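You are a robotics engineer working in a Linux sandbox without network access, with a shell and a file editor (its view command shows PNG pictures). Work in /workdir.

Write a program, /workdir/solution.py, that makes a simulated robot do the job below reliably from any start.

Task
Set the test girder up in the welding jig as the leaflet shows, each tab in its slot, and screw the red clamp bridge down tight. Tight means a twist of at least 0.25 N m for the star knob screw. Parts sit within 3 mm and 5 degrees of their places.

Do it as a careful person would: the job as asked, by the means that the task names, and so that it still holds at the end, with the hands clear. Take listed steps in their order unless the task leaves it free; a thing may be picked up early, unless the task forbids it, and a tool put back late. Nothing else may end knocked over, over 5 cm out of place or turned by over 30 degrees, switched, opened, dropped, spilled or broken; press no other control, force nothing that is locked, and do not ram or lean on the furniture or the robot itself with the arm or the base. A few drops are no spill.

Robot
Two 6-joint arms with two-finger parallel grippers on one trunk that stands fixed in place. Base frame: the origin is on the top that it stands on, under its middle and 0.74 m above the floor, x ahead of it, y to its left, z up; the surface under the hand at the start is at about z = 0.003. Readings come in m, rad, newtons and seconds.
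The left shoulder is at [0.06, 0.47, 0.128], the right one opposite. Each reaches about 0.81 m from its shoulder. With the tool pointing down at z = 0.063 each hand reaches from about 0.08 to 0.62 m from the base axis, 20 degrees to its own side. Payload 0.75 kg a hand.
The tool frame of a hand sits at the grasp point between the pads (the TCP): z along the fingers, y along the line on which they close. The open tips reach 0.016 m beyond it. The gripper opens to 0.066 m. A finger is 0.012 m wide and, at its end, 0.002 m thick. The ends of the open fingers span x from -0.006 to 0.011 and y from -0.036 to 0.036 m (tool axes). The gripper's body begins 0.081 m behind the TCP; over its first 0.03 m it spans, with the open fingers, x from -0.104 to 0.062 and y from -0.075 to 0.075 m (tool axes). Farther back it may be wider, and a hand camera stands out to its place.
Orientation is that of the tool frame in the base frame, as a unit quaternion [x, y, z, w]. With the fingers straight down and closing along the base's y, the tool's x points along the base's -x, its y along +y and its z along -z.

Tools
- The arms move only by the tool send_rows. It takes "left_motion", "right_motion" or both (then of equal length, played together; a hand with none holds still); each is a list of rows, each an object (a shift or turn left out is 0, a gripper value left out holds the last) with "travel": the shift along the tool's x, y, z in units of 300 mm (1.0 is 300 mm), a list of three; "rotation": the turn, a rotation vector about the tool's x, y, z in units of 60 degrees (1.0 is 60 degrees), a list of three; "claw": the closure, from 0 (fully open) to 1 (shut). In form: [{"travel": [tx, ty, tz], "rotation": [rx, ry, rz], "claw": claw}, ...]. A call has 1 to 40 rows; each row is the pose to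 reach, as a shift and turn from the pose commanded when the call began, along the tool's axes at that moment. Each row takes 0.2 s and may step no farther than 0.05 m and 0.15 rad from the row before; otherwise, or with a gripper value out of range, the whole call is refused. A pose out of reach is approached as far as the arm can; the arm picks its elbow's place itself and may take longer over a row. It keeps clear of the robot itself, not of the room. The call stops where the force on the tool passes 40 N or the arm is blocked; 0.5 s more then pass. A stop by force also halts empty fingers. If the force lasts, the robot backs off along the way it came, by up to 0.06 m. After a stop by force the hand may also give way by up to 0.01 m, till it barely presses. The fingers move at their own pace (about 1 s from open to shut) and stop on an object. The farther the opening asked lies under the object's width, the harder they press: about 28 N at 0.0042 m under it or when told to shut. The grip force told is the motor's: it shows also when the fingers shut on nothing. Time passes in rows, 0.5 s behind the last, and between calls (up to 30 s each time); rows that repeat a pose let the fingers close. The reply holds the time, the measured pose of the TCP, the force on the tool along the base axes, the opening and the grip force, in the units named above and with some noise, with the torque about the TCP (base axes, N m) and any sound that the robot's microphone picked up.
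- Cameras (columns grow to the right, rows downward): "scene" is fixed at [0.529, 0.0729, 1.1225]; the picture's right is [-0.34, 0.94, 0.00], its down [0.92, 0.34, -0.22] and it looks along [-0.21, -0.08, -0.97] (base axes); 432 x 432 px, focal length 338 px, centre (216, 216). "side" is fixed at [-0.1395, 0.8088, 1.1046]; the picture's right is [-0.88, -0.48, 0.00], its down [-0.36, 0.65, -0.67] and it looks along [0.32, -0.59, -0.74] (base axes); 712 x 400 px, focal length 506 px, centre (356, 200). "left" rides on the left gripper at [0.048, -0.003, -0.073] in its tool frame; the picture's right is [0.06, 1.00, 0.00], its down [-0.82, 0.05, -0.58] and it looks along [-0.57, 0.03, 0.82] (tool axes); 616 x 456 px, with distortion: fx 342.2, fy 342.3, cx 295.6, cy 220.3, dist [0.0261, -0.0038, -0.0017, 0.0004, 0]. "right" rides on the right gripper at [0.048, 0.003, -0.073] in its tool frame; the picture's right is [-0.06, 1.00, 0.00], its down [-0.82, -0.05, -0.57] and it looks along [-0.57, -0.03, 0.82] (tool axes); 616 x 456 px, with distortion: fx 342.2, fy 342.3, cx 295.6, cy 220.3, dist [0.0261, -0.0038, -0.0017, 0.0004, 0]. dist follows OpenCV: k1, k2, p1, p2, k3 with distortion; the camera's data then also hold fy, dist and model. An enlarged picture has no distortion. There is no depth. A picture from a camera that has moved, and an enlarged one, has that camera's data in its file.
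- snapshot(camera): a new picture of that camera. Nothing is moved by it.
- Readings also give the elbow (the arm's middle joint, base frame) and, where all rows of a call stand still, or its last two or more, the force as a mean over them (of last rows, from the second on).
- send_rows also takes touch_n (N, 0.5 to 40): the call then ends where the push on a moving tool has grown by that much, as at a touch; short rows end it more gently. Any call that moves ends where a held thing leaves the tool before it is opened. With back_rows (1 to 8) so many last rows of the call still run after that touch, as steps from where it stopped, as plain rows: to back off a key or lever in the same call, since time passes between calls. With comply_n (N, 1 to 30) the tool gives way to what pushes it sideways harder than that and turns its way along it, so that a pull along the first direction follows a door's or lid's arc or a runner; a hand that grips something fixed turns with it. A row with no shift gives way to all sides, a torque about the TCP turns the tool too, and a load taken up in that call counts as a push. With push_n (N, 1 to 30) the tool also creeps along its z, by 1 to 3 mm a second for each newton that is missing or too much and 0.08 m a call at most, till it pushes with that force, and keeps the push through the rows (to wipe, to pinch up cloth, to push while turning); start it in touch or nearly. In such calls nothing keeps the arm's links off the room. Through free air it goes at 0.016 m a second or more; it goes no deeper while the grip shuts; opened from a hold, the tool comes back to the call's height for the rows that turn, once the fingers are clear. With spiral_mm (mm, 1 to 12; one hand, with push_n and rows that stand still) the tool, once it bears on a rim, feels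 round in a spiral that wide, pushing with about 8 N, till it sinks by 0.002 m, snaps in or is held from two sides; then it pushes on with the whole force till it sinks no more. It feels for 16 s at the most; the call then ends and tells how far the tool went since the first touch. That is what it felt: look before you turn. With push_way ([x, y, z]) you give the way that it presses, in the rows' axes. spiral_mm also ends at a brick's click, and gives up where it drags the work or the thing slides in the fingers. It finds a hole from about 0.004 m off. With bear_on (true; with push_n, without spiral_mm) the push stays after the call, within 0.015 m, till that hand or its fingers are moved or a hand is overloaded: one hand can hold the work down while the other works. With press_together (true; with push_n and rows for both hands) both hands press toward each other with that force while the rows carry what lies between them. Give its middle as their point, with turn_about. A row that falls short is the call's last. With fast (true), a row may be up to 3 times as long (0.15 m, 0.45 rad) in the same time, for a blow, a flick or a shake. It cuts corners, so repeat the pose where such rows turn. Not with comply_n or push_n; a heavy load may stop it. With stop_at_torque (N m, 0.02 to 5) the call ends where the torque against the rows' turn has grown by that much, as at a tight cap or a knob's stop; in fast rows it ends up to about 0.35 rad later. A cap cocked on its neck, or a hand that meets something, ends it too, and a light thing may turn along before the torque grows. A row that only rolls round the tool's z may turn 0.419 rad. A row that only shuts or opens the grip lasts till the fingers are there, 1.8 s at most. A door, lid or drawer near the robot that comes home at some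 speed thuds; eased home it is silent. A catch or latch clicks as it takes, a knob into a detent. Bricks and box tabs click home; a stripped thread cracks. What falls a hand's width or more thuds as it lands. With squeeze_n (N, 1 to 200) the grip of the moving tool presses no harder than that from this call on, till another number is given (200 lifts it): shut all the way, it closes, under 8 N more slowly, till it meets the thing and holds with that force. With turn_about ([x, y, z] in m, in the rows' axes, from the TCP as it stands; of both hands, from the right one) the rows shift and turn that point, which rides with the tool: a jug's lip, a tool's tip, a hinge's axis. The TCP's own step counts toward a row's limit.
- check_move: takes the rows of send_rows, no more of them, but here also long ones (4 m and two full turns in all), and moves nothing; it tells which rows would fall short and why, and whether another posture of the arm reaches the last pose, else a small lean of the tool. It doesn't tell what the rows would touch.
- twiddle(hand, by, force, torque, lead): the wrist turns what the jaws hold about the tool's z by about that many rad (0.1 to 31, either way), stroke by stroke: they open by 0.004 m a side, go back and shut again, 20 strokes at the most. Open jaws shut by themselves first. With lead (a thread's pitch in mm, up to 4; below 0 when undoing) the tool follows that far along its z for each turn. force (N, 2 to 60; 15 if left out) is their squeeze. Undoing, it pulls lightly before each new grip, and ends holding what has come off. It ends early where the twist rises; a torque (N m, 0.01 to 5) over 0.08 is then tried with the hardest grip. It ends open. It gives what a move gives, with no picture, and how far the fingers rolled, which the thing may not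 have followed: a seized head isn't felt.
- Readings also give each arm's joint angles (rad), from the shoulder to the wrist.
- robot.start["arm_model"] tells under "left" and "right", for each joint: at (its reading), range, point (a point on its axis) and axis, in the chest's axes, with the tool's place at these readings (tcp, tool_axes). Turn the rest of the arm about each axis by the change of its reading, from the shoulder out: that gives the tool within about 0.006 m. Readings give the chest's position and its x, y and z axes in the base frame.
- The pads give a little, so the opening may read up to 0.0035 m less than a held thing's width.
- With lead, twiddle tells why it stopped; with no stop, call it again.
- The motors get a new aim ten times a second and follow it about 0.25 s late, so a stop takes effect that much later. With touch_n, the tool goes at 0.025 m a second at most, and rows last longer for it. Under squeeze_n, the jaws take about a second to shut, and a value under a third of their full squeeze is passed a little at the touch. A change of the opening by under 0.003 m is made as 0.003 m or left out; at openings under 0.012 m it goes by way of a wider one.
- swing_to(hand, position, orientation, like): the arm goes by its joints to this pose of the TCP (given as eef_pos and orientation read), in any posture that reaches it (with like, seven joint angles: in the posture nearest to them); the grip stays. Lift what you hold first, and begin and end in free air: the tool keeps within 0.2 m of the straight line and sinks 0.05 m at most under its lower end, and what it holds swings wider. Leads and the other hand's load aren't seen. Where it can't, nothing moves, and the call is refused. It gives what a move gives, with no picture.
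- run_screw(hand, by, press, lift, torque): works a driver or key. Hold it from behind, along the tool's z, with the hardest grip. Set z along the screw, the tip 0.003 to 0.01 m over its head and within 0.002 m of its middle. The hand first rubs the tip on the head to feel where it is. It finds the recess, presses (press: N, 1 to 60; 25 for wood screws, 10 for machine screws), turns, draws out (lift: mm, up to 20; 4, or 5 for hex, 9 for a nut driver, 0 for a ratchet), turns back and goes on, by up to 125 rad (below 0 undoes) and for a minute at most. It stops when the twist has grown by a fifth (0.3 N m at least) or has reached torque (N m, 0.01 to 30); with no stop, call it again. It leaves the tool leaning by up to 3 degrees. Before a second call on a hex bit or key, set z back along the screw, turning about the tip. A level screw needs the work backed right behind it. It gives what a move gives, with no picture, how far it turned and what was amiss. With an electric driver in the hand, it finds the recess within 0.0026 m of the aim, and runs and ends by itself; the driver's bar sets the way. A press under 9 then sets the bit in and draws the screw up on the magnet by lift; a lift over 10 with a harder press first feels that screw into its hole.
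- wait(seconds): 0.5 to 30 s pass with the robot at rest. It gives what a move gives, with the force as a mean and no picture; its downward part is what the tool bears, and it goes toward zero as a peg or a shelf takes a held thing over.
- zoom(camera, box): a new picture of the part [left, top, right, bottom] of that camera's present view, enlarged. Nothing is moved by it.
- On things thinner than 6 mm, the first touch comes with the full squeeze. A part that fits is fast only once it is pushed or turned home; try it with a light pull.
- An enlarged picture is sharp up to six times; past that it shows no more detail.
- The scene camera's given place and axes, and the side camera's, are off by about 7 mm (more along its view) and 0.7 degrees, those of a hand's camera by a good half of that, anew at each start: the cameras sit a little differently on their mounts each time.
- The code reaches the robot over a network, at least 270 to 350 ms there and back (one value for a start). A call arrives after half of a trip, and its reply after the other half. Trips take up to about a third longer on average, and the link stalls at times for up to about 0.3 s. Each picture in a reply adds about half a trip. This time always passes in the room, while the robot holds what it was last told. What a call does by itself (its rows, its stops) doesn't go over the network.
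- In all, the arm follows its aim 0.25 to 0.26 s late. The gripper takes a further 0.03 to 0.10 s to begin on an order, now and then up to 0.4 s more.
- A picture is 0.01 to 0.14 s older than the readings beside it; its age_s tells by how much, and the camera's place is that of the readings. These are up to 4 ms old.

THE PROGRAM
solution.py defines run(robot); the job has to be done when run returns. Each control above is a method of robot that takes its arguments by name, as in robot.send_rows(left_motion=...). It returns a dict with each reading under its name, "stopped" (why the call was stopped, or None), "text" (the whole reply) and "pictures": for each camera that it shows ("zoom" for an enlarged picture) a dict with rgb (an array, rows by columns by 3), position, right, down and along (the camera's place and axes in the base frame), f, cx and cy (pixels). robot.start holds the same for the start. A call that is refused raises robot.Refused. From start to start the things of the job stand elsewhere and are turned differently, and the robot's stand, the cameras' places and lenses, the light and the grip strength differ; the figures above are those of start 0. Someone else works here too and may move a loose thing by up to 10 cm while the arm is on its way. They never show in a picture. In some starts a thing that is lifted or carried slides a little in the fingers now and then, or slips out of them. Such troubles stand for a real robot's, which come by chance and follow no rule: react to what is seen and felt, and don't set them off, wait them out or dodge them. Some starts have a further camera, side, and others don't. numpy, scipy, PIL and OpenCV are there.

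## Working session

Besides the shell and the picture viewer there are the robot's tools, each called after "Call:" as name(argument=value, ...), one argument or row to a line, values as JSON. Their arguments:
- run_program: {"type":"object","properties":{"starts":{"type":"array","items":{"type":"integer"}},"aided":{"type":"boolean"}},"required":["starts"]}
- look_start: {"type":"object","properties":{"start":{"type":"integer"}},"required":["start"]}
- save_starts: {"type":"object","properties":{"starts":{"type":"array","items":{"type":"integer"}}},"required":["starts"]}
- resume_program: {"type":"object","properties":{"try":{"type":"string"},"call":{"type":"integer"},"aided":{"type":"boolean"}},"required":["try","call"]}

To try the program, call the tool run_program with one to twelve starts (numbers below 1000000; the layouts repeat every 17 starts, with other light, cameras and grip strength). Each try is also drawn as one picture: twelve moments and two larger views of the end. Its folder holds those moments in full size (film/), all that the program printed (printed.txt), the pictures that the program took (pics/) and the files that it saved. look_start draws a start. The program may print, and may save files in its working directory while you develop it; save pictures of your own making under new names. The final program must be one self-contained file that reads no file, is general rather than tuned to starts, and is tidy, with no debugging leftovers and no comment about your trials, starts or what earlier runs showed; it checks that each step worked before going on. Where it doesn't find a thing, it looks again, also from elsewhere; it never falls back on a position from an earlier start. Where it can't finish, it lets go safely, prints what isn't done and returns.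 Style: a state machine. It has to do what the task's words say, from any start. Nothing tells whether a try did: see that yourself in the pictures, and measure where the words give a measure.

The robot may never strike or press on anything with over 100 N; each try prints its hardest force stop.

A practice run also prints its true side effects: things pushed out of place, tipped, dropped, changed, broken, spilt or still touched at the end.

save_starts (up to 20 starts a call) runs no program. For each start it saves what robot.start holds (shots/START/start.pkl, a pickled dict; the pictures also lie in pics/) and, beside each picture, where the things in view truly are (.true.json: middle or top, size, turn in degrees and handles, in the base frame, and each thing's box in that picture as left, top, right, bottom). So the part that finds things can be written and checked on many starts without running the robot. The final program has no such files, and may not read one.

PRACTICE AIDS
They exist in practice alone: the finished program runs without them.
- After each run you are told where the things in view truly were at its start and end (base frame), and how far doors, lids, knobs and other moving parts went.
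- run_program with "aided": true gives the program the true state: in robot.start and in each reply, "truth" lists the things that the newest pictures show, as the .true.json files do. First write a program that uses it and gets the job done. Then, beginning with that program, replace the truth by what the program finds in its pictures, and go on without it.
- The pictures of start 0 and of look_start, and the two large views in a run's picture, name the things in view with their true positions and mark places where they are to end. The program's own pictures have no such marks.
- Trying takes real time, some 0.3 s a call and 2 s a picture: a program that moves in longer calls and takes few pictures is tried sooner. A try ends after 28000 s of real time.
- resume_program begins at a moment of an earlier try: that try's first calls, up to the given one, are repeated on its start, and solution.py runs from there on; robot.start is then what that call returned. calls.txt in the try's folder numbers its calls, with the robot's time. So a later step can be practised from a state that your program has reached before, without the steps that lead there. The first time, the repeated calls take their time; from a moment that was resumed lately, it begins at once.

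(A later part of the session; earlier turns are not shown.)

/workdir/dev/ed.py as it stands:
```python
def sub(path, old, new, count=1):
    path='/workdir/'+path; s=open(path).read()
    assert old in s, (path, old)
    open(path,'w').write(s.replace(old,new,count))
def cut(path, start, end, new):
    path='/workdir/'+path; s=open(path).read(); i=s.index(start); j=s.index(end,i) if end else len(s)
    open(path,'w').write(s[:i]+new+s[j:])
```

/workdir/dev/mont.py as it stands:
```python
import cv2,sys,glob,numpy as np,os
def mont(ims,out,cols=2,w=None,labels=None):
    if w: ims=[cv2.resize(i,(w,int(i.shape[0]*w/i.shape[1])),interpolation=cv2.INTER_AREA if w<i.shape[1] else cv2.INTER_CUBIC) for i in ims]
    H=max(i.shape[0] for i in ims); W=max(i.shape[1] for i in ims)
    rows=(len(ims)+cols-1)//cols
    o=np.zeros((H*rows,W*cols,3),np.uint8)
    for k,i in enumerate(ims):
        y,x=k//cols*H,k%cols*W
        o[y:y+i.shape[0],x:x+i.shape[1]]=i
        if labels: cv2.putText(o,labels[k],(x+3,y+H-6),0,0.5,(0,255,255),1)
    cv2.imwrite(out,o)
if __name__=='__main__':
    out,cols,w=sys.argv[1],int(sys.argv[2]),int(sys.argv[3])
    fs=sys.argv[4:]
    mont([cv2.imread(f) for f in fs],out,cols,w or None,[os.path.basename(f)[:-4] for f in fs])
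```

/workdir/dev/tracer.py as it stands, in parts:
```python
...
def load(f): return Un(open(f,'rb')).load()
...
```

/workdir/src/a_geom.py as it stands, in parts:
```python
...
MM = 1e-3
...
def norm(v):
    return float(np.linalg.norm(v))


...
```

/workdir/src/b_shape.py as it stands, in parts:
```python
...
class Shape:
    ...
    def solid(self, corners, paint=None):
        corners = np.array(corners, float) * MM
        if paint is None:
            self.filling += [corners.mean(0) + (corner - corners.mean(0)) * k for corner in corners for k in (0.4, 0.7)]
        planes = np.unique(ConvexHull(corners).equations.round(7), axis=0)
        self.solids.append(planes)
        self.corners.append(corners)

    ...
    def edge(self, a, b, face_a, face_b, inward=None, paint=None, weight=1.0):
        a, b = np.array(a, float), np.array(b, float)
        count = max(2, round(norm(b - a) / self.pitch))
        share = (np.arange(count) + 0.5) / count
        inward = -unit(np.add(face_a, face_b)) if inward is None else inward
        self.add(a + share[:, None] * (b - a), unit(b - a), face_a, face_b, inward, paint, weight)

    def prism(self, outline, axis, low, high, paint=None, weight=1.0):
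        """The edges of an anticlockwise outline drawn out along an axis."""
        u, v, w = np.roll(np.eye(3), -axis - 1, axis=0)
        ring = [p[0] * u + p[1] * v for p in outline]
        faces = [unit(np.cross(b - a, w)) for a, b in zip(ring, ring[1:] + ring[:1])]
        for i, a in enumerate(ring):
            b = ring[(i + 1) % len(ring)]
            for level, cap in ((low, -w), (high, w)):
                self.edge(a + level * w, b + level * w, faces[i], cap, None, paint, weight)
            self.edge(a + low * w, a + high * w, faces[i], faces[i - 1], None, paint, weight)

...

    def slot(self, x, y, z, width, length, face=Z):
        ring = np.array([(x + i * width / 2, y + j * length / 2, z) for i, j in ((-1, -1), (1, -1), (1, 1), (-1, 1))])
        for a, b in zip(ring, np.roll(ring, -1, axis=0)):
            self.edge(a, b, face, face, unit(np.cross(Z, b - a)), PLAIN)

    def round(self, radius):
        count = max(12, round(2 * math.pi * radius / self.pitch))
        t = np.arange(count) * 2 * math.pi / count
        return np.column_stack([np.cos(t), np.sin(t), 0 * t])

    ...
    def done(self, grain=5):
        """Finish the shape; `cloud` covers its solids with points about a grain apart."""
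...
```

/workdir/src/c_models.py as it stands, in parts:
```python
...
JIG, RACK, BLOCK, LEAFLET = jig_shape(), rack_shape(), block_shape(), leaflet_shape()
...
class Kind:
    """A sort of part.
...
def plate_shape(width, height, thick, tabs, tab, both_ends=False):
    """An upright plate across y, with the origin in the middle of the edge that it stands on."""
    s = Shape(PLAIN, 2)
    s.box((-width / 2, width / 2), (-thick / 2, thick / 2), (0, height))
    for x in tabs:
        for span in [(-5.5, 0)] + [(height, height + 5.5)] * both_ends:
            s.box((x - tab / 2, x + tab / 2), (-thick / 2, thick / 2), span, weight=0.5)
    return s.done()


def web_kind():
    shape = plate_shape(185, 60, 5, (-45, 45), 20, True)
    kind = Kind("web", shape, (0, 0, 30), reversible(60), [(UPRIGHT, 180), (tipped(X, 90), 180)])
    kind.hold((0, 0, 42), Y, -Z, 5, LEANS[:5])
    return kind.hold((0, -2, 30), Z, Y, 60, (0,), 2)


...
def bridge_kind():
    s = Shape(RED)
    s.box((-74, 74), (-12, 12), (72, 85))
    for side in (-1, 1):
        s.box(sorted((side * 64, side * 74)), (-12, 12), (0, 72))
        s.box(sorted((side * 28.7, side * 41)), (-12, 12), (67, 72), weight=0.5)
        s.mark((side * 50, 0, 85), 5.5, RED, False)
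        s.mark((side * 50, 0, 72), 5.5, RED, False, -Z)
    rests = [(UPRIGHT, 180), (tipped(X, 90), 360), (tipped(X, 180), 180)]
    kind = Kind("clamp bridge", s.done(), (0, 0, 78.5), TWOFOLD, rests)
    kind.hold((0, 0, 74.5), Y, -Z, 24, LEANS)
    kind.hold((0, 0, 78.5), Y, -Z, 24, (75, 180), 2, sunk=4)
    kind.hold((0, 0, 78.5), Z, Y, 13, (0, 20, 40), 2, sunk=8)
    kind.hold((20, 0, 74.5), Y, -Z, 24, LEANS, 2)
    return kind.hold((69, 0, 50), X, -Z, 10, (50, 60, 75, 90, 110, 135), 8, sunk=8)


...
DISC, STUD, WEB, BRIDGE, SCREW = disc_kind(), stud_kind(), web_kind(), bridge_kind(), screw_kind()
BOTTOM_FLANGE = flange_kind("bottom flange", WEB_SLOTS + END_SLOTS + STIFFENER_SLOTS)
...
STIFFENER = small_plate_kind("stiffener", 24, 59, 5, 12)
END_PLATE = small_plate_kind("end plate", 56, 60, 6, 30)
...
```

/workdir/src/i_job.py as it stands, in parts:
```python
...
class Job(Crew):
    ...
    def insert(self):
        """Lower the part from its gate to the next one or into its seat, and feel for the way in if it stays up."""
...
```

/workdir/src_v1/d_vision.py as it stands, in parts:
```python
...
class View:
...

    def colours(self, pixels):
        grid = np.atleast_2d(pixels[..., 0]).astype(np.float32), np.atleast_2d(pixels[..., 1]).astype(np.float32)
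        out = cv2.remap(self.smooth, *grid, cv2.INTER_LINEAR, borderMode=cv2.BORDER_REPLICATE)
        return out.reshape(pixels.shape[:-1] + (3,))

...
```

```bash
cd /workdir; cat dev/show.py dev/lg.sh; ls runs/015_start47 runs/015_start47/ck | head -150 | tr '\n' ' '; grep -n "stopped" runs/015_start47/log.txt | head; W=170 dev/lg.sh 015_start47 400 480 'follow|anchor' | head -80
```

```text
"""show.py run out cols size item...   item = call[:raw]; draws the last fit of that call, cropped round the part"""
import sys,glob,os; sys.path[:0]=['/workdir/dev']
import tracer; from tracer import *
from util import draw,mont,filepic
def picfile(run,n):
    calls=[int(l.split()[0]) for l in open(f'/workdir/runs/{run}/calls.txt') if l.split()[-1] in('snapshot','zoom')]
    fs=sorted([f for f in glob.glob(f'/workdir/runs/{run}/pics/*.png') if not os.path.basename(f).startswith('000')],key=lambda f:int(os.path.basename(f).split('_')[0]))
    return fs[calls.index(n)-len(calls)]
def view_of(run,f):
    d=load(f); v=d['view']; n=int(os.path.basename(f)[:4])
    p=filepic(picfile(run,n)); w=View(p); v.rgb,v.smooth=w.rgb,w.smooth
    return d,v
def crop(run,item,size,half=None):
    n,*opt=item.split(':'); tag=[o for o in opt if o not in('raw','all','full')]
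    fs=sorted(glob.glob(f'/workdir/runs/{run}/fit/{int(n):04d}_{tag[0] if tag else "track"}*.pkl'),key=os.path.getmtime) or glob.glob(f'/workdir/runs/{run}/fit/{int(n):04d}_*.pkl')
    d,v=view_of(run,fs[-1]); B=d['bodies']; sc=3
    v.rgb0=v.rgb; g=np.clip(v.rgb/255,0,1)**0.65*255; v.rgb=g
    if 'raw' in opt or not B: im=cv2.resize(g[:,:,::-1].astype(np.uint8),None,fx=sc,fy=sc,interpolation=cv2.INTER_CUBIC)
    elif 'all' in opt: im=draw(v,[b for b in B+d['others'] if len(b.shape.samples)],[],sc)
    else: im=draw(v,B,d['others'],sc)
    if B and 'full' not in opt:
        px=v.project(apply(B[0].pose,B[0].shape.hull))*sc; px=np.clip(px,0,(im.shape[1],im.shape[0])); c=(px.min(0)+px.max(0))/2; h=min(np.ptp(px,axis=0).max()*0.62+20,im.shape[0]/2)
        c=np.clip(c,h,(im.shape[1]-h,im.shape[0]-h)); im=im[int(c[1]-h):int(c[1]+h),int(c[0]-h):int(c[0]+h)]
    return cv2.resize(im,(size,size*im.shape[0]//im.shape[1]),interpolation=cv2.INTER_AREA)
if __name__=='__main__':
    run,cols,size=sys.argv[1],int(sys.argv[2]),int(sys.argv[3]); items=sys.argv[4:]
    mont([crop(run,i,size) for i in items],'/tmp/s.png',cols,None,items)
#!/bin/bash
# lg.sh run from to [exclude-regex]
awk -v a=$2 -v b=$3 '$1>=a && $1<=b' /workdir/runs/$1/log.txt | grep -v "None stops so far\|${4:-anchor}" | sed -E 's/^ *([0-9]+) +[0-9]+ +/\1 /; s/  +/ /g; s/\[ /[/g' | cut -c1-${W:-150}
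runs/015_start47: calls.txt ck film film.png fit lead.txt log.txt pics printed.txt solution.py  runs/015_start47/ck: 0000_survey.pkl 0011_learn_arms.pkl 0050_choose.pkl 0050_inspect.pkl 0052_grasp.pkl 0061_carry.pkl 0066_line_up.pkl 0075_insert.pkl 0078_release.pkl 0081_verify.pkl 0083_choose.pkl 0083_inspect.pkl 0085_grasp.pkl 0093_carry.pkl 0100_line_up.pkl 0110_insert.pkl 0114_release.pkl 0117_verify.pkl 0119_choose.pkl 0119_inspect.pkl 0122_grasp.pkl 0130_carry.pkl 0134_line_up.pkl 0142_insert.pkl 0145_release.pkl 0148_verify.pkl 0150_choose.pkl 0150_inspect.pkl 0153_grasp.pkl 0162_carry.pkl 0167_line_up.pkl 0175_insert.pkl 0178_release.pkl 0181_verify.pkl 0183_choose.pkl 0183_inspect.pkl 0186_grasp.pkl 0194_carry.pkl 0200_line_up.pkl 0210_insert.pkl 0214_release.pkl 0217_verify.pkl 0219_choose.pkl 0219_inspect.pkl 0222_grasp.pkl 0229_carry.pkl 0235_line_up.pkl 0244_insert.pkl 0247_release.pkl 0250_verify.pkl 0252_choose.pkl 0252_inspect.pkl 0255_grasp.pkl 0263_carry.pkl 0268_line_up.pkl 0278_insert.pkl 0281_release.pkl 0284_verify.pkl 0286_choose.pkl 0286_inspect.pkl 0288_grasp.pkl 0296_carry.pkl 0303_line_up.pkl 0311_insert.pkl 0319_line_up.pkl 0322_insert.pkl 0330_line_up.pkl 0338_insert.pkl 0347_line_up.pkl 0352_insert.pkl 0356_release.pkl 0361_verify.pkl 0363_choose.pkl 0363_inspect.pkl 0365_grasp.pkl 0374_carry.pkl 0379_line_up.pkl 0394_insert.pkl 0397_release.pkl 0400_verify.pkl 0402_choose.pkl 0402_inspect.pkl 0405_grasp.pkl 0414_carry.pkl 0419_line_up.pkl 0423_line_up.pkl 0432_insert.pkl 0439_line_up.pkl 0453_insert.pkl 0462_line_up.pkl 0477_insert.pkl 0486_line_up.pkl 0501_insert.pkl 0505_recover.pkl 0506_put_back.pkl 0512_line_up.pkl 0522_insert.pkl 0530_line_up.pkl 0545_insert.pkl 0548_release.pkl 0551_verify.pkl 0553_choose.pkl 0553_inspect.pkl 0556_grasp.pkl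 0563_carry.pkl 0569_line_up.pkl 0572_line_up.pkl 0586_insert.pkl 0588_recover.pkl 0589_put_back.pkl 0598_line_up.pkl 0601_insert.pkl 0604_release.pkl 0607_verify.pkl 0609_choose.pkl 0609_inspect.pkl 0612_grasp.pkl 0619_carry.pkl 0625_line_up.pkl 0628_line_up.pkl 0643_insert.pkl 0646_recover.pkl 0647_put_back.pkl 0656_line_up.pkl 0665_insert.pkl 0668_release.pkl 0671_verify.pkl 0673_choose.pkl 0673_inspect.pkl 157: 112   301    call send_rows {'push_n': 8, 'push_way': [0.03, -0.0, 1.0], 'spiral_mm': 2.5} stopped in row 3 (right hand): it sank and bears again, or is held from two sides; the commanded pose is now the measured one the right tool went since the first touch: [0.0, -0.0004, -0.0041] | stopped in row 3 (right hand): it sank and bears again, or is held from two sides; the commanded pose is now the measured one
342: 212   522    call send_rows {'push_n': 8, 'push_way': [0.34, 0.0, 0.94], 'spiral_mm': 2.5} stopped in row 3 (right hand): the force on the tool passed its limit at 40 N (the readings are from after the stop); the commanded pose is now the measured one the right tool went since the first touch: [0.0, 0.0002, -0.0001] | stops so far: 1, the hardest at 40 N | stopped in row 3 (right hand): the force on the tool passed its limit at 40 N (the readings are from after the stop); the commanded pose is now the measured one
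586: 313   707    call send_rows {'push_n': 8, 'push_way': [-0.16, 0.0, 0.99], 'spiral_mm': 2.5} stopped in row 3 (left hand): it sank and bears again, or is held from two sides; the commanded pose is now the measured one the left tool went since the first touch: [0.0001, -0.0001, -0.0041] | stops so far: 1, the hardest at 40 N | stopped in row 3 (left hand): it sank and bears again, or is held from two sides; the commanded pose is now the measured one
681: 354   832    call send_rows {'push_n': 8, 'push_way': [-0.08, -0.0, 1.0], 'spiral_mm': 2.5} stopped in row 3 (left hand): it sank and bears again, or is held from two sides; the commanded pose is now the measured one the left tool went since the first touch: [0.0, 0.0, -0.0047] | stops so far: 1, the hardest at 40 N | stopped in row 3 (left hand): it sank and bears again, or is held from two sides; the commanded pose is now the measured one
884: 434  1008    call send_rows {'push_n': 8, 'push_way': [0.01, -0.01, 1.0], 'spiral_mm': 2.5} stopped in row 3 (left hand): it sank and bears again, or is held from two sides; the commanded pose is now the measured one the left tool went since the first touch: [-0.0014, -0.0003, -0.0053] | stops so far: 1, the hardest at 40 N | stopped in row 3 (left hand): it sank and bears again, or is held from two sides; the commanded pose is now the measured one
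1403: 645  1611    call send_rows {'push_n': 8, 'push_way': [-0.04, 0.0, 1.0], 'spiral_mm': 2.5} stopped in row 3 (left hand): it sank and bears again, or is held from two sides; the commanded pose is now the measured one the left tool went since the first touch: [0.0017, -0.0003, -0.0054] | stops so far: 1, the hardest at 40 N | stopped in row 3 (left hand): it sank and bears again, or is held from two sides; the commanded pose is now the measured one
400 follow left 2 miss [-0.4 2. 5.4] [-0.1 -0.3 0.1]° at [264. 42. 148.] w22.7 F [-1. 2. -7.]
400 == verify 
401 anchor left jig OK s0.79 a250 st0.3 [-0.1 0. 0. ] [-0. -0. -0.]°
401 track left web OK s0.63 a66 st0.7 [-0.2 -0.8 -0.8] [-1.2 0. -0.1]° at [264.1 42.5 64.9]
402 anchor right jig OK s0.66 a471 st0.5 [-0.1 0.1 0.2] [-0. -0. -0.]°
402 track right web OK s0.45 a81 st2.0 [0.1 0.8 1.2] [1.3 -0.1 0.1]° at [264.2 43.3 66.1]
402 VERIFY web seated [0.1 -1.1 0. ] [0. 0. -0.7]°
402 == choose 
402 == inspect left stiffener [430. 494. 42.] -> jig [16. 28. 6.] lean 0/0 cost 0.2
403 follow left 1 miss [-0.8 1.9 -3.4] [-1. 0.2 0.1]° at [383. 498. 187.] w22.7 F [12. 1. 3.]
404 claw left 66.0 -> 66.0 moved [-0.1 -0.1 0.2] [-0.1 0. 0. ]°
405 anchor left rack OK s0.48 a79 st1.2 [-0.3 0.4 0. ] [0.1 0. -0.1]°
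405 track left stiffener OK s0.53 a14 st0.5 [0. 0.1 -0.6] [1. 0.3 -0.5]° at [429.8 450.7 39.9]
405 track left stiffener OK s0.59 a16 st1.0 [-1.5 0.3 -0.9] [-1. 2.1 -0.3]° at [428.5 494.7 41. ]
405 == grasp left stiffener [428. 495. 41.] -> jig [16. 28. 6.] lean 2/0 cost 0.2
406 follow left 1 miss [2.7 -2. 0.3] [-0.5 0.1 0.1]° at [438. 493. 116.] w66.0 F [-11. 0. -2.]
407 claw left 23.0 -> 22.7 moved [0.9 -0.1 -0.6] [-0. -0.1 -0. ]°
408 anchor left rack OK s0.54 a51 st1.8 [-0.6 0.3 0.8] [0.1 0. -0.1]°
408 track left stiffener OK s0.61 a23 st0.7 [1. -0.2 -0.7] [0.4 -0.4 0.1]° at [429.5 494.6 40.4]
409 follow left 2 miss [1.3 -2.5 1.1] [-0.4 -0.5 -0.1]° at [436. 492. 96.] w22.7 F [3. 1. 4.]
410 follow left 2 miss [-0.1 -0.5 0.2] [-0.4 -0.1 0.2]° at [435. 494. 95.] w22.7 F [3. 1. 4.]
411 follow left 1 miss [0.5 -0.2 0.9] [-0.2 -0.5 -0. ]° at [435. 494. 70.] w22.7 F [2. -0. 6.]
412 claw left 0.0 -> 4.0 moved [-1. 0.8 -3. ] [0.3 0.6 -0.1]°
413 follow left 2 miss [-2.9 -0.7 -5.1] [-0.1 1.2 -0.3]° at [431. 495. 92.] w4.0 F [-2. 0. -8.]
414 follow left 1 miss [0.6 0.1 -0.4] [0.1 0. 0.2]° at [434. 495. 97.] w4.0 F [-0. -1. -5.]
414 == carry 
415 anchor left rack OK s0.50 a35 st0.5 [-0.2 -0.5 0.3] [0. 0.1 0. ]°
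415 track left stiffener OK s0.54 a21 st1.0 [2.1 -0. 2.4] [-0. -1.1 -0.2]° at [431.2 495.2 70.2]
415 HOLD [-3. 0.2 -2.9] [-0.1 -1.2 0.2]°
416 follow left 2 miss [1. 0.7 7.7] [-0.2 -1.2 0.5]° at [289. 74. 195.] w4.0 F [-8. 13. -6.]
417 follow right 1 miss [-1.9 0.9 -3.8] [-0.4 0. 0. ]° at [309. -77. 154.] w66.0 F [-9. -7. -3.]
418 anchor left jig OK s0.64 a408 st0.5 [0.2 -0.4 0.1] [0.1 0.1 0.1]°
418 track left stiffener OK s0.43 a11 st1.2 [-0.7 -0.2 -3.2] [0.2 -0.1 0.3]° at [286.7 72.3 165. ]
419 anchor right jig OK s0.67 a450 st0.9 [-0.1 -0.5 -0.1] [-0. -0. -0.]°
419 track right stiffener OK s0.54 a16 st1.1 [-0.2 0.2 0.2] [0. 0.1 1.1]° at [286.5 72.5 165.2]
419 GAUGE toes [8.2 -0.2 99.7] turn [-0. -1.4 2. ] hold [0.4 -0.4 2.8] [-0.2 -0.2 -1.3]°
419 == line_up 
420 follow left 4 miss [-0.1 -1.2 2.7] [-0.1 -0.3 -0.3]° at [288. 72. 112.] w4.0 F [2. -2. 4.]
421 follow left 2 miss [-0.7 -0.3 -0.5] [-0.3 -0.1 0.3]° at [287. 73. 109.] w4.0 F [3. -3. 4.]
422 anchor left jig OK s0.58 a322 st0.3 [-0. 0.2 -0.1] [-0.1 -0.1 0.1]°
422 track left stiffener OK s0.61 a12 st1.3 [-1.1 0. 0.4] [-1. 1.2 -1.3]° at [282.8 72.3 79. ]
423 anchor right jig OK s0.67 a393 st0.7 [0.3 0.1 -0.2] [0. 0. 0.]°
423 track right stiffener OK s0.54 a34 st1.3 [0.9 0.1 -0.5] [-0. -1.6 0.2]° at [283.8 72.3 78.5]
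423 GAUGE toes [5. -1.2 13. ] turn [-1.4 -0.7 -0.9] hold [-0.3 -0.5 0.4] [1. -0.5 1.3]°
423 == line_up 
424 follow left 2 miss [1.1 0.5 0.8] [-0.3 -0.2 -0.1]° at [284. 72. 107.] w4.0 F [2. -3. 4.]
425 follow left 2 miss [-0.1 -0.3 -1.3] [0.1 0. 0.2]° at [283. 71. 104.] w4.0 F [0. -1. 4.]
426 anchor left jig OK s0.57 a306 st0.2 [0.1 -0. 0.1] [0. 0. 0.]°
426 track left stiffener OK s0.47 a5 st0.2 [0.4 -0. 0.2] [-0.1 -0.5 -0.2]° at [279.6 71.4 74.1]
427 anchor right jig OK s0.67 a405 st0.2 [-0. -0.1 -0. ] [0. -0. -0.]°
427 track right stiffener OK s0.46 a27 st1.1 [-1.1 0.1 0.3] [-0.3 1.5 1. ]° at [278.6 71.5 74.4]
427 guide bottom flange s0.68 a142 off seat [-0.3 -1. -0. ] [0. 0. -0.6]°
427 GAUGE toes [-1.1 -0. 8.9] turn [-0.1 0.9 0.9] hold [1.1 0. -0.1] [0.3 0.9 -0.7]°
428 follow left 2 miss [0.9 0.5 1.4] [-0.2 -0.1 0.1]° at [284. 72. 107.] w4.0 F [2. -3. 4.]
429 follow left 2 miss [1.1 -0.4 1.1] [0. -0.1 0.1]° at [284. 71. 107.] w4.0 F [2. -3. 5.]
430 follow left 2 miss [-0.6 0.2 -1.2] [0.2 -0.1 -0. ]° at [282. 71. 104.] w4.0 F [3. -2. 4.]
431 anchor left jig OK s0.57 a299 st0.1 [-0. -0.1 -0.1] [0. -0. -0.]°
431 track left stiffener OK s0.54 a6 st1.4 [0.7 -0.2 3.9] [0. 0.7 -0.2]° at [279.2 71.5 78. ]
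432 anchor right jig OK s0.66 a405 st0.8 [-0.3 0.3 0.2] [-0. 0. -0.]°
432 track right stiffener FAIL s0.38 a22 st1.0 [-0.7 0.1 0.9] [-0.1 -0.1 0.7]° at [279.2 71.5 78. ]
432 guide bottom flange s0.66 a138 off seat [-0.4 -1.1 -0.1] [0. 0. -0.6]°
432 GAUGE toes [-0.2 0.3 12.5] turn [0.3 0.5 -0.3] hold [-0.3 -0. -3.8] [-0.1 0.6 0.2]°
432 == insert 
433 follow left 1 miss [1.8 -0.9 12.1] [-0.4 -1.1 -0.3]° at [284. 70. 101.] w4.2 F [3. -4. 22.]
434 call send_rows {'push_n': 8, 'push_way': [0.01, -0.01, 1.0], 'spiral_mm': 2.5} stopped in row 3 (left hand): it sank and bears again, or is held from two sides; the c
435 anchor left jig OK s0.57 a268 st0.1 [-0. -0.1 0.1] [0. 0. -0.]°
435 track left stiffener OK s0.48 a9 st1.2 [2.2 0.2 0.5] [1.3 -1.8 -0.5]° at [282.2 70.2 69.6]
436 anchor right jig OK s0.65 a418 st0.3 [-0.1 -0. -0. ] [0. -0. -0.]°
436 track right stiffener OK s0.41 a21 st2.1 [-3.4 0. 2.2] [0.3 3.9 0.1]° at [278.8 70.2 71.8]
436 guide bottom flange s0.61 a109 off seat [-0.4 -1. -0.1] [0. -0. -0.6]°
436 GAUGE toes [-1.1 -0.1 6.4] turn [1.8 1.2 -0.8] hold [2.1 1.1 -2.4] [-1.6 2.1 0.5]°
437 follow left 1 miss [-0.5 0.6 -3.4] [0.6 -0.4 0. ]° at [282. 70. 99.] w4.0 F [0. -1. -9.]
438 anchor left jig OK s0.57 a273 st0.2 [0.1 0.2 -0. ] [0. 0. 0.]°
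438 track left stiffener OK s0.46 a10 st1.2 [0.3 -0.1 -1.9] [-1.4 0.7 -0.1]° at [278.8 71. 73.1]
439 anchor right jig OK s0.65 a395 st0.3 [0.1 0.1 -0. ] [-0. 0. 0.]°
439 track right stiffener OK s0.42 a20 st0.7 [-0.4 0.2 0.7] [0.3 -0.4 0.2]° at [278.5 71.1 73.8]
439 guide bottom flange s0.59 a107 off seat [-0.4 -1. -0.1] [0. -0. -0.6]°
439 GAUGE toes [-1.3 0.5 8.3] turn [1.3 1.1 -0.8] hold [0.2 -0.7 1.2] [1.1 0.2 0. ]°
439 == line_up 
440 follow left 2 miss [0.8 0.7 1.2] [0.1 -0.1 -0.3]° at [283. 72. 102.] w4.0 F [2. -2. 4.]
```

```bash
cd /workdir; python dev/show.py 015_start47 2 700 431:raw:full 432:raw:full 431 432
```

```text
(no output)
```

View /tmp/s.png

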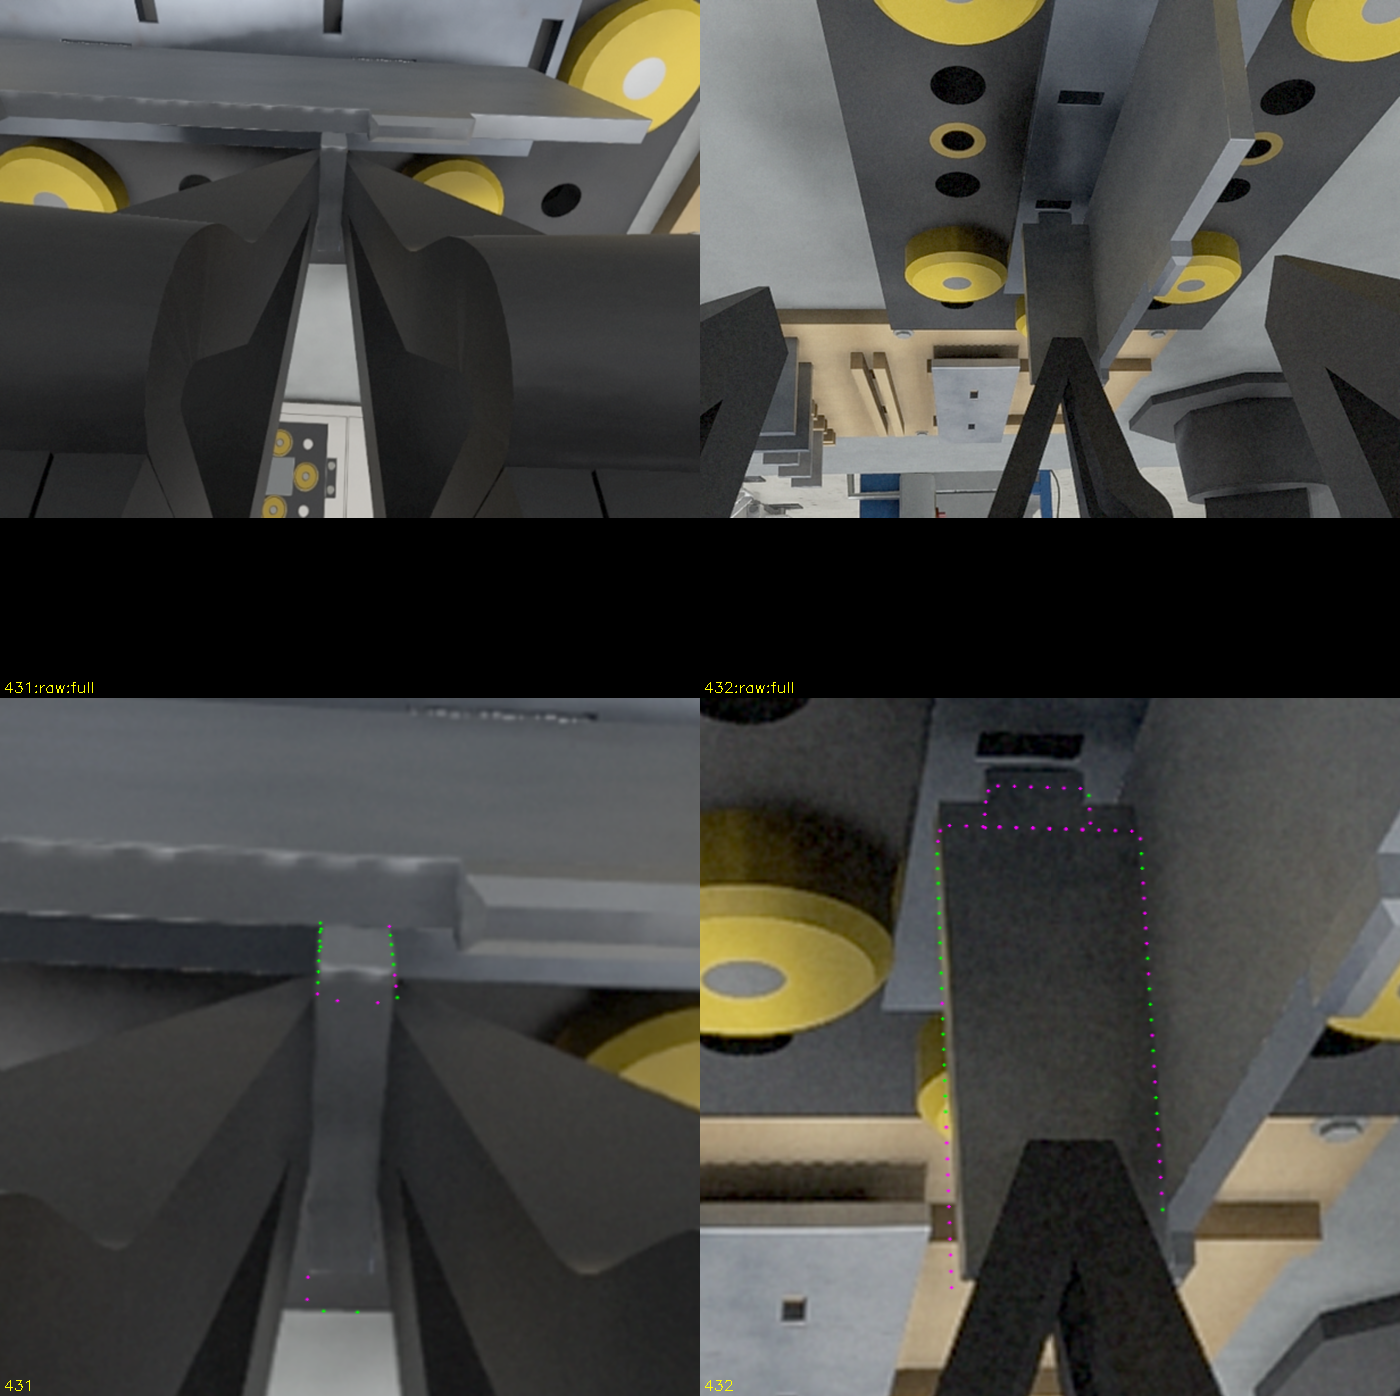

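```bash
cd /workdir; ls shots | head -30 | tr '\n' ' '; ls shots/2/pics; python - <<'E'
import json
d=json.load(open('/workdir/shots/2/pics/000_scene.true.json'))
print(type(d)); 
for t in (d if isinstance(d,list) else d.get('things',d))[:20]: print(t)
E
cat dev/util.py | head -60; cat dev/ed.py
```

```text
0 1 10 11 12 13 14 15 16 2 3 4 5 6 7 8 9 000_left.json
000_left.png
000_left.true.json
000_right.json
000_right.png
000_right.true.json
000_scene.json
000_scene.png
000_scene.true.json
000_side.json
000_side.png
000_side.true.json
<class 'dict'>
{'name': 'dark bottom flange', 'centre': [0.226, 0.385, 0.023], 'size': [0.206, 0.056, 0.006], 'yaw': -90.0, 'tilt': 0, 'foot_top_z': [0.02, 0.026], 'box': [122, 126, 166, 186]}
{'name': 'bright top flange', 'centre': [0.318, 0.384, 0.023], 'size': [0.206, 0.056, 0.006], 'yaw': -93.0, 'tilt': 0, 'foot_top_z': [0.02, 0.026], 'box': [151, 114, 190, 173]}
{'name': 'long web plate', 'centre': [0.385, 0.385, 0.04], 'size': [0.185, 0.005, 0.071], 'yaw': -90.0, 'tilt': 0, 'foot_top_z': [0.005, 0.076], 'box': [170, 104, 200, 158]}
{'name': 'narrow stiffener', 'centre': [0.452, 0.497, 0.037], 'size': [0.005, 0.024, 0.065], 'yaw': -90.0, 'tilt': 0, 'foot_top_z': [0.005, 0.069], 'box': [182, 88, 190, 100]}
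{'name': 'narrow stiffener', 'centre': [0.452, 0.452, 0.037], 'size': [0.005, 0.024, 0.065], 'yaw': -90.0, 'tilt': 0, 'foot_top_z': [0.005, 0.069], 'box': [189, 100, 197, 111]}
{'name': 'narrow stiffener', 'centre': [0.452, 0.407, 0.037], 'size': [0.005, 0.024, 0.065], 'yaw': -90.0, 'tilt': 0, 'foot_top_z': [0.005, 0.069], 'box': [196, 111, 203, 122]}
{'name': 'narrow stiffener', 'centre': [0.452, 0.362, 0.037], 'size': [0.005, 0.024, 0.065], 'yaw': -90.0, 'tilt': 0, 'foot_top_z': [0.005, 0.069], 'box': [202, 122, 210, 132]}
{'name': 'girder end plate', 'centre': [0.452, 0.317, 0.037], 'size': [0.006, 0.056, 0.066], 'yaw': -90.0, 'tilt': 0, 'foot_top_z': [0.005, 0.07], 'box': [205, 131, 221, 146]}
{'name': 'girder end plate', 'centre': [0.452, 0.272, 0.037], 'size': [0.006, 0.056, 0.066], 'yaw': -90.0, 'tilt': 0, 'foot_top_z': [0.005, 0.07], 'box': [212, 142, 228, 157]}
{'name': 'yellow stop disc', 'centre': [0.434, 0.054, 0.017], 'size': [0.043, 0.043, 0.034], 'yaw': 115.0, 'tilt': 0, 'foot_top_z': [0.0, 0.034], 'box': [242, 203, 255, 217]}
{'name': 'yellow stop disc', 'centre': [0.057, -0.154, 0.017], 'size': [0.043, 0.043, 0.034], 'yaw': -110.0, 'tilt': 0, 'foot_top_z': [0.0, 0.034], 'box': [170, 320, 185, 335]}
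{'name': 'yellow stop disc', 'centre': [0.538, -0.239, 0.017], 'size': [0.043, 0.043, 0.034], 'yaw': -77.0, 'tilt': 0, 'foot_top_z': [0.0, 0.034], 'box': [317, 266, 332, 280]}
{'name': 'yellow stop disc', 'centre': [0.095, -0.043, 0.017], 'size': [0.043, 0.043, 0.034], 'yaw': -69.0, 'tilt': 0, 'foot_top_z': [0.0, 0.034], 'box': [164, 282, 178, 296]}
{'name': 'yellow stop disc', 'centre': [0.451, -0.038, 0.017], 'size': [0.043, 0.043, 0.034], 'yaw': -2.0, 'tilt': 0, 'foot_top_z': [0.0, 0.034], 'box': [261, 225, 274, 238]}
{'name': 'yellow stop disc', 'centre': [0.316, -0.439, 0.017], 'size': [0.043, 0.043, 0.034], 'yaw': -130.0, 'tilt': 0, 'foot_top_z': [0.0, 0.034], 'box': [291, 360, 306, 376]}
{'name': 'brass earth stud', 'centre': [0.452, -0.199, 0.058], 'size': [0.026, 0.026, 0.064], 'yaw': -90.0, 'tilt': 0, 'foot_top_z': [0.026, 0.09], 'box': [292, 271, 303, 280]}
import sys,pickle,glob,json; sys.path[:0]=['/workdir/src','/workdir/dev']
from d_vision import *
from mont import mont
np.set_printoptions(precision=2,suppress=True,linewidth=170)
def draw(view,bodies,others=(),scale=2,colour=(0,255,0),im=None,box=None):
    if im is None: im=cv2.resize(np.clip(view.rgb[:,:,::-1],0,255).astype(np.uint8),None,fx=scale,fy=scale,interpolation=cv2.INTER_CUBIC)
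    e=Edges([view],bodies,others)
    if len(e.points):
        e.search(3); b,_=e.match(np.zeros(len(e.points)),1.2)
        for p,q in zip(e.pixels,b):
            c=tuple(int(round(x*16)) for x in (p+0.5)*scale-0.5)
            cv2.circle(im,c,14,colour if q>0.35 else (255,0,255),-1,cv2.LINE_AA,4)
    return im
def rectify(view,T,xs,ys,res=8):
    gx,gy=np.meshgrid(np.arange(xs[0],xs[1],1/res),np.arange(ys[0],ys[1],1/res))
    px=view.project(apply(T,np.stack([gx,gy,0*gx],-1)*MM)).astype(np.float32)
    return cv2.remap(view.rgb,px[...,0],px[...,1],cv2.INTER_CUBIC)
def snaps(run):
    return [(tag,h,r0,r['pictures'][h if tag=='snap' else 'zoom']) for tag,h,r0,r in pickle.load(open(f'/workdir/runs/{run}/log.pkl','rb')) if tag in('snap','zoom')]
from scipy.spatial import cKDTree
def bundle(build,P,free,views,rounds=4,cov=None,reach=(5,4,3,3,3,3,3,3),quiet=False,others=()):
    """build(P)->list of bodies; refines P[free] and the views' poses."""
    cov=spread(5,2) if cov is None else cov
    for it in range(rounds):
        B=build(P); Bs=[build({**P,k:P[k]+0.01}) for k in free]
        H=np.eye(len(free))/4.0; g=np.zeros(len(free)); keep=[]
        for v in views:
            e=Edges([v],B,others)
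            if len(e.points)<10: continue
            e.search(reach[it]); borne,target=e.match(np.zeros(len(e.points)),reach[it]/2.5)
            A=np.zeros((len(e.points),len(free)))
            for j,B2 in enumerate(Bs):
                pts=np.vstack([apply(b.pose,b.shape.outline(apply(inv(b.pose),v.eye))[:,:3]) for b in B2])
                d,i=cKDTree(pts).query(e.points); A[:,j]=np.where(d<1e-4,((pts[i]-e.points)*e.pull).sum(1)/0.01,0)
            piv=e.points.mean(0); S=e.slopes(piv); w=e.weight*borne/0.5
            Hc=np.linalg.inv(repivot(cov,v.eye,piv) )+S.T@(S*w[:,None]); Hci=np.linalg.inv(Hc); Hx=S.T@(A*w[:,None]); gc=S.T@(w*target)
            H+=A.T@(A*w[:,None])-Hx.T@Hci@Hx; g+=A.T@(w*target)-Hx.T@Hci@gc
            keep.append((v,piv,Hci,Hx,gc,(e.weight@borne)/e.weight.sum()))
        dp=np.linalg.solve(H,g) if free else g
        for k,d in zip(free,dp): P[k]+=d
        for v,piv,Hci,Hx,gc,_ in keep:
            v.pose=inv(nudged(np.eye(4),Hci@(gc-Hx@dp),piv))@v.pose
    sd=np.sqrt(np.diag(np.linalg.inv(H))) if free else []
    if not quiet: print(' '.join('%s=%.2f(%.2f)'%(k,P[k],s) for k,s in zip(free,sd))); print('support',np.array([k[-1] for k in keep]))
    return P
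def grid(im,xs,ys,res,step=10):
    im=np.clip(im[:,:,::-1],0,255).astype(np.uint8).copy()
    for x in range(int(np.ceil(xs[0]/step))*step,int(xs[1]),step):
        u=int((x-xs[0])*res); cv2.line(im,(u,0),(u,8),(0,0,255),1)
        if x%(2*step)==0: cv2.putText(im,str(x),(u-10,20),0,0.35,(0,0,255),1)
        for y in range(int(np.ceil(ys[0]/step))*step,int(ys[1]),step): cv2.circle(im,(u,int((y-ys[0])*res)),1,(0,0,255),-1)
    for y in range(int(np.ceil(ys[0]/step))*step,int(ys[1]),step):
        if y%(2*step)==0: cv2.putText(im,str(y),(0,int((y-ys[0])*res)+4),0,0.35,(0,0,255),1)
    return im
def filepic(f):
    p=json.load(open(f[:-4]+'.json')); p['rgb']=cv2.imread(f)[:,:,::-1]; return p
def fingers0(view,T,w):
    out=[]
    for sg in(1,-1):
        s=Shape(); s.solid([(x,sg*(w*500+y),16) for x in(-7,7) for y in(-1,3)]+[(x,sg*(w*500+y),-30) for x in(-14,14) for y in(0,32)]+[(x,sg*(w*500+y),-75) for x in(-22,22) for y in(0,40)])
def sub(path, old, new, count=1):
    path='/workdir/'+path; s=open(path).read()
    assert old in s, (path, old)
    open(path,'w').write(s.replace(old,new,count))
def cut(path, start, end, new):
    path='/workdir/'+path; s=open(path).read(); i=s.index(start); j=s.index(end,i) if end else len(s)
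    open(path,'w').write(s[:i]+new+s[j:])
```

```bash
cd /workdir; cp -r src src_v2; grep -n "prism" src/*.py dev/*.py | head; cat > /tmp/e1.py <<'E'
import sys; sys.path.insert(0,'/workdir/dev')
from ed import *
cut('src/b_shape.py','    def prism(','    def slot(','''    def block(self, corners, paint=None, weight=1.0):
        """A convex solid with all its edges."""
        self.solid(corners)
        hull = ConvexHull(corners)
        for i, k in itertools.product(range(len(hull.simplices) if weight else 0), range(3)):
            j = hull.neighbors[i, k]
            a, b = hull.equations[[i, j], :3]
            if i < j and a @ b < 0.999:
                self.edge(*hull.points[np.delete(hull.simplices[i], k)], a, b, None, paint, weight)

    def box(self, xs, ys, zs, paint=None, weight=1.0):
        self.block(list(itertools.product(xs, ys, zs)), paint, weight)

    def fuse(self):
        """Leave out the edges along which two of the solids meet."""
        samples = np.vstack(self.samples)
        touched = sum((samples[:, :3] @ s[:, :3].T + s[:, 3]).max(1) < 0.05 * MM for s in self.solids)
        self.samples = [samples[touched < 2]]
        return self

''')
sub('src/b_shape.py','count = max(2, round(norm(b - a) / self.pitch))','count = max(1, round(norm(b - a) / self.pitch))')
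cut('src/c_models.py','    for x in tabs:','def web_kind','''    for x, (root, way) in itertools.product(tabs, [(0, -1)] + [(height, 1)] * both_ends):
        s.block([(x + i * (tab / 2 - chamfer), j * (thick / 2 - chamfer), root + way * out)
                 for out, chamfer in ((0, 0), (4.2, 0), (5.5, 1.3)) for i in (-1, 1) for j in (-1, 1)], weight=0.8)
    return s.fuse().done()


''')
sub('src/c_models.py','Kind("clamp bridge", s.done()','Kind("clamp bridge", s.fuse().done()')
sub('src/d_vision.py','''    def colours(self, pixels):
''','''    def colours(self, pixels):
        if not pixels.size:
            return np.zeros((0, 3))
''')
E
python /tmp/e1.py; cd src; python -c "
from c_models import *
for k in (WEB,STIFFENER,END_PLATE,BRIDGE,BOTTOM_FLANGE): print(k.name,len(k.shape.samples),len(k.shape.cloud), len(k.shape.filling))
print(len(RACK.samples),len(BLOCK.samples))
"; ls ../runs/015_start47/fit | sed 's/^[0-9]*_//' | sort | uniq -c
```

```text
src/b_shape.py:38:    def prism(self, outline, axis, low, high, paint=None, weight=1.0):
src/b_shape.py:52:            self.prism([(xs[0], ys[0]), (xs[1], ys[0]), (xs[1], ys[1]), (xs[0], ys[1])], 2, *zs, paint, weight)
web 640 593 112
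stiffener 204 94 40
end plate 292 427 40
clamp bridge 660 858 80
bottom flange 736 1126 16
1956 862
    261 anchor.pkl
      1 find_bridge.pkl
      7 find_disc.pkl
      1 find_screw.pkl
      2 find_stud.pkl
     78 track_disc.pkl
     34 track_flange.pkl
      1 track_plate.pkl
      2 track_screw.pkl
    110 track_stiffener.pkl
     14 track_stud.pkl
     15 track_web.pkl
```

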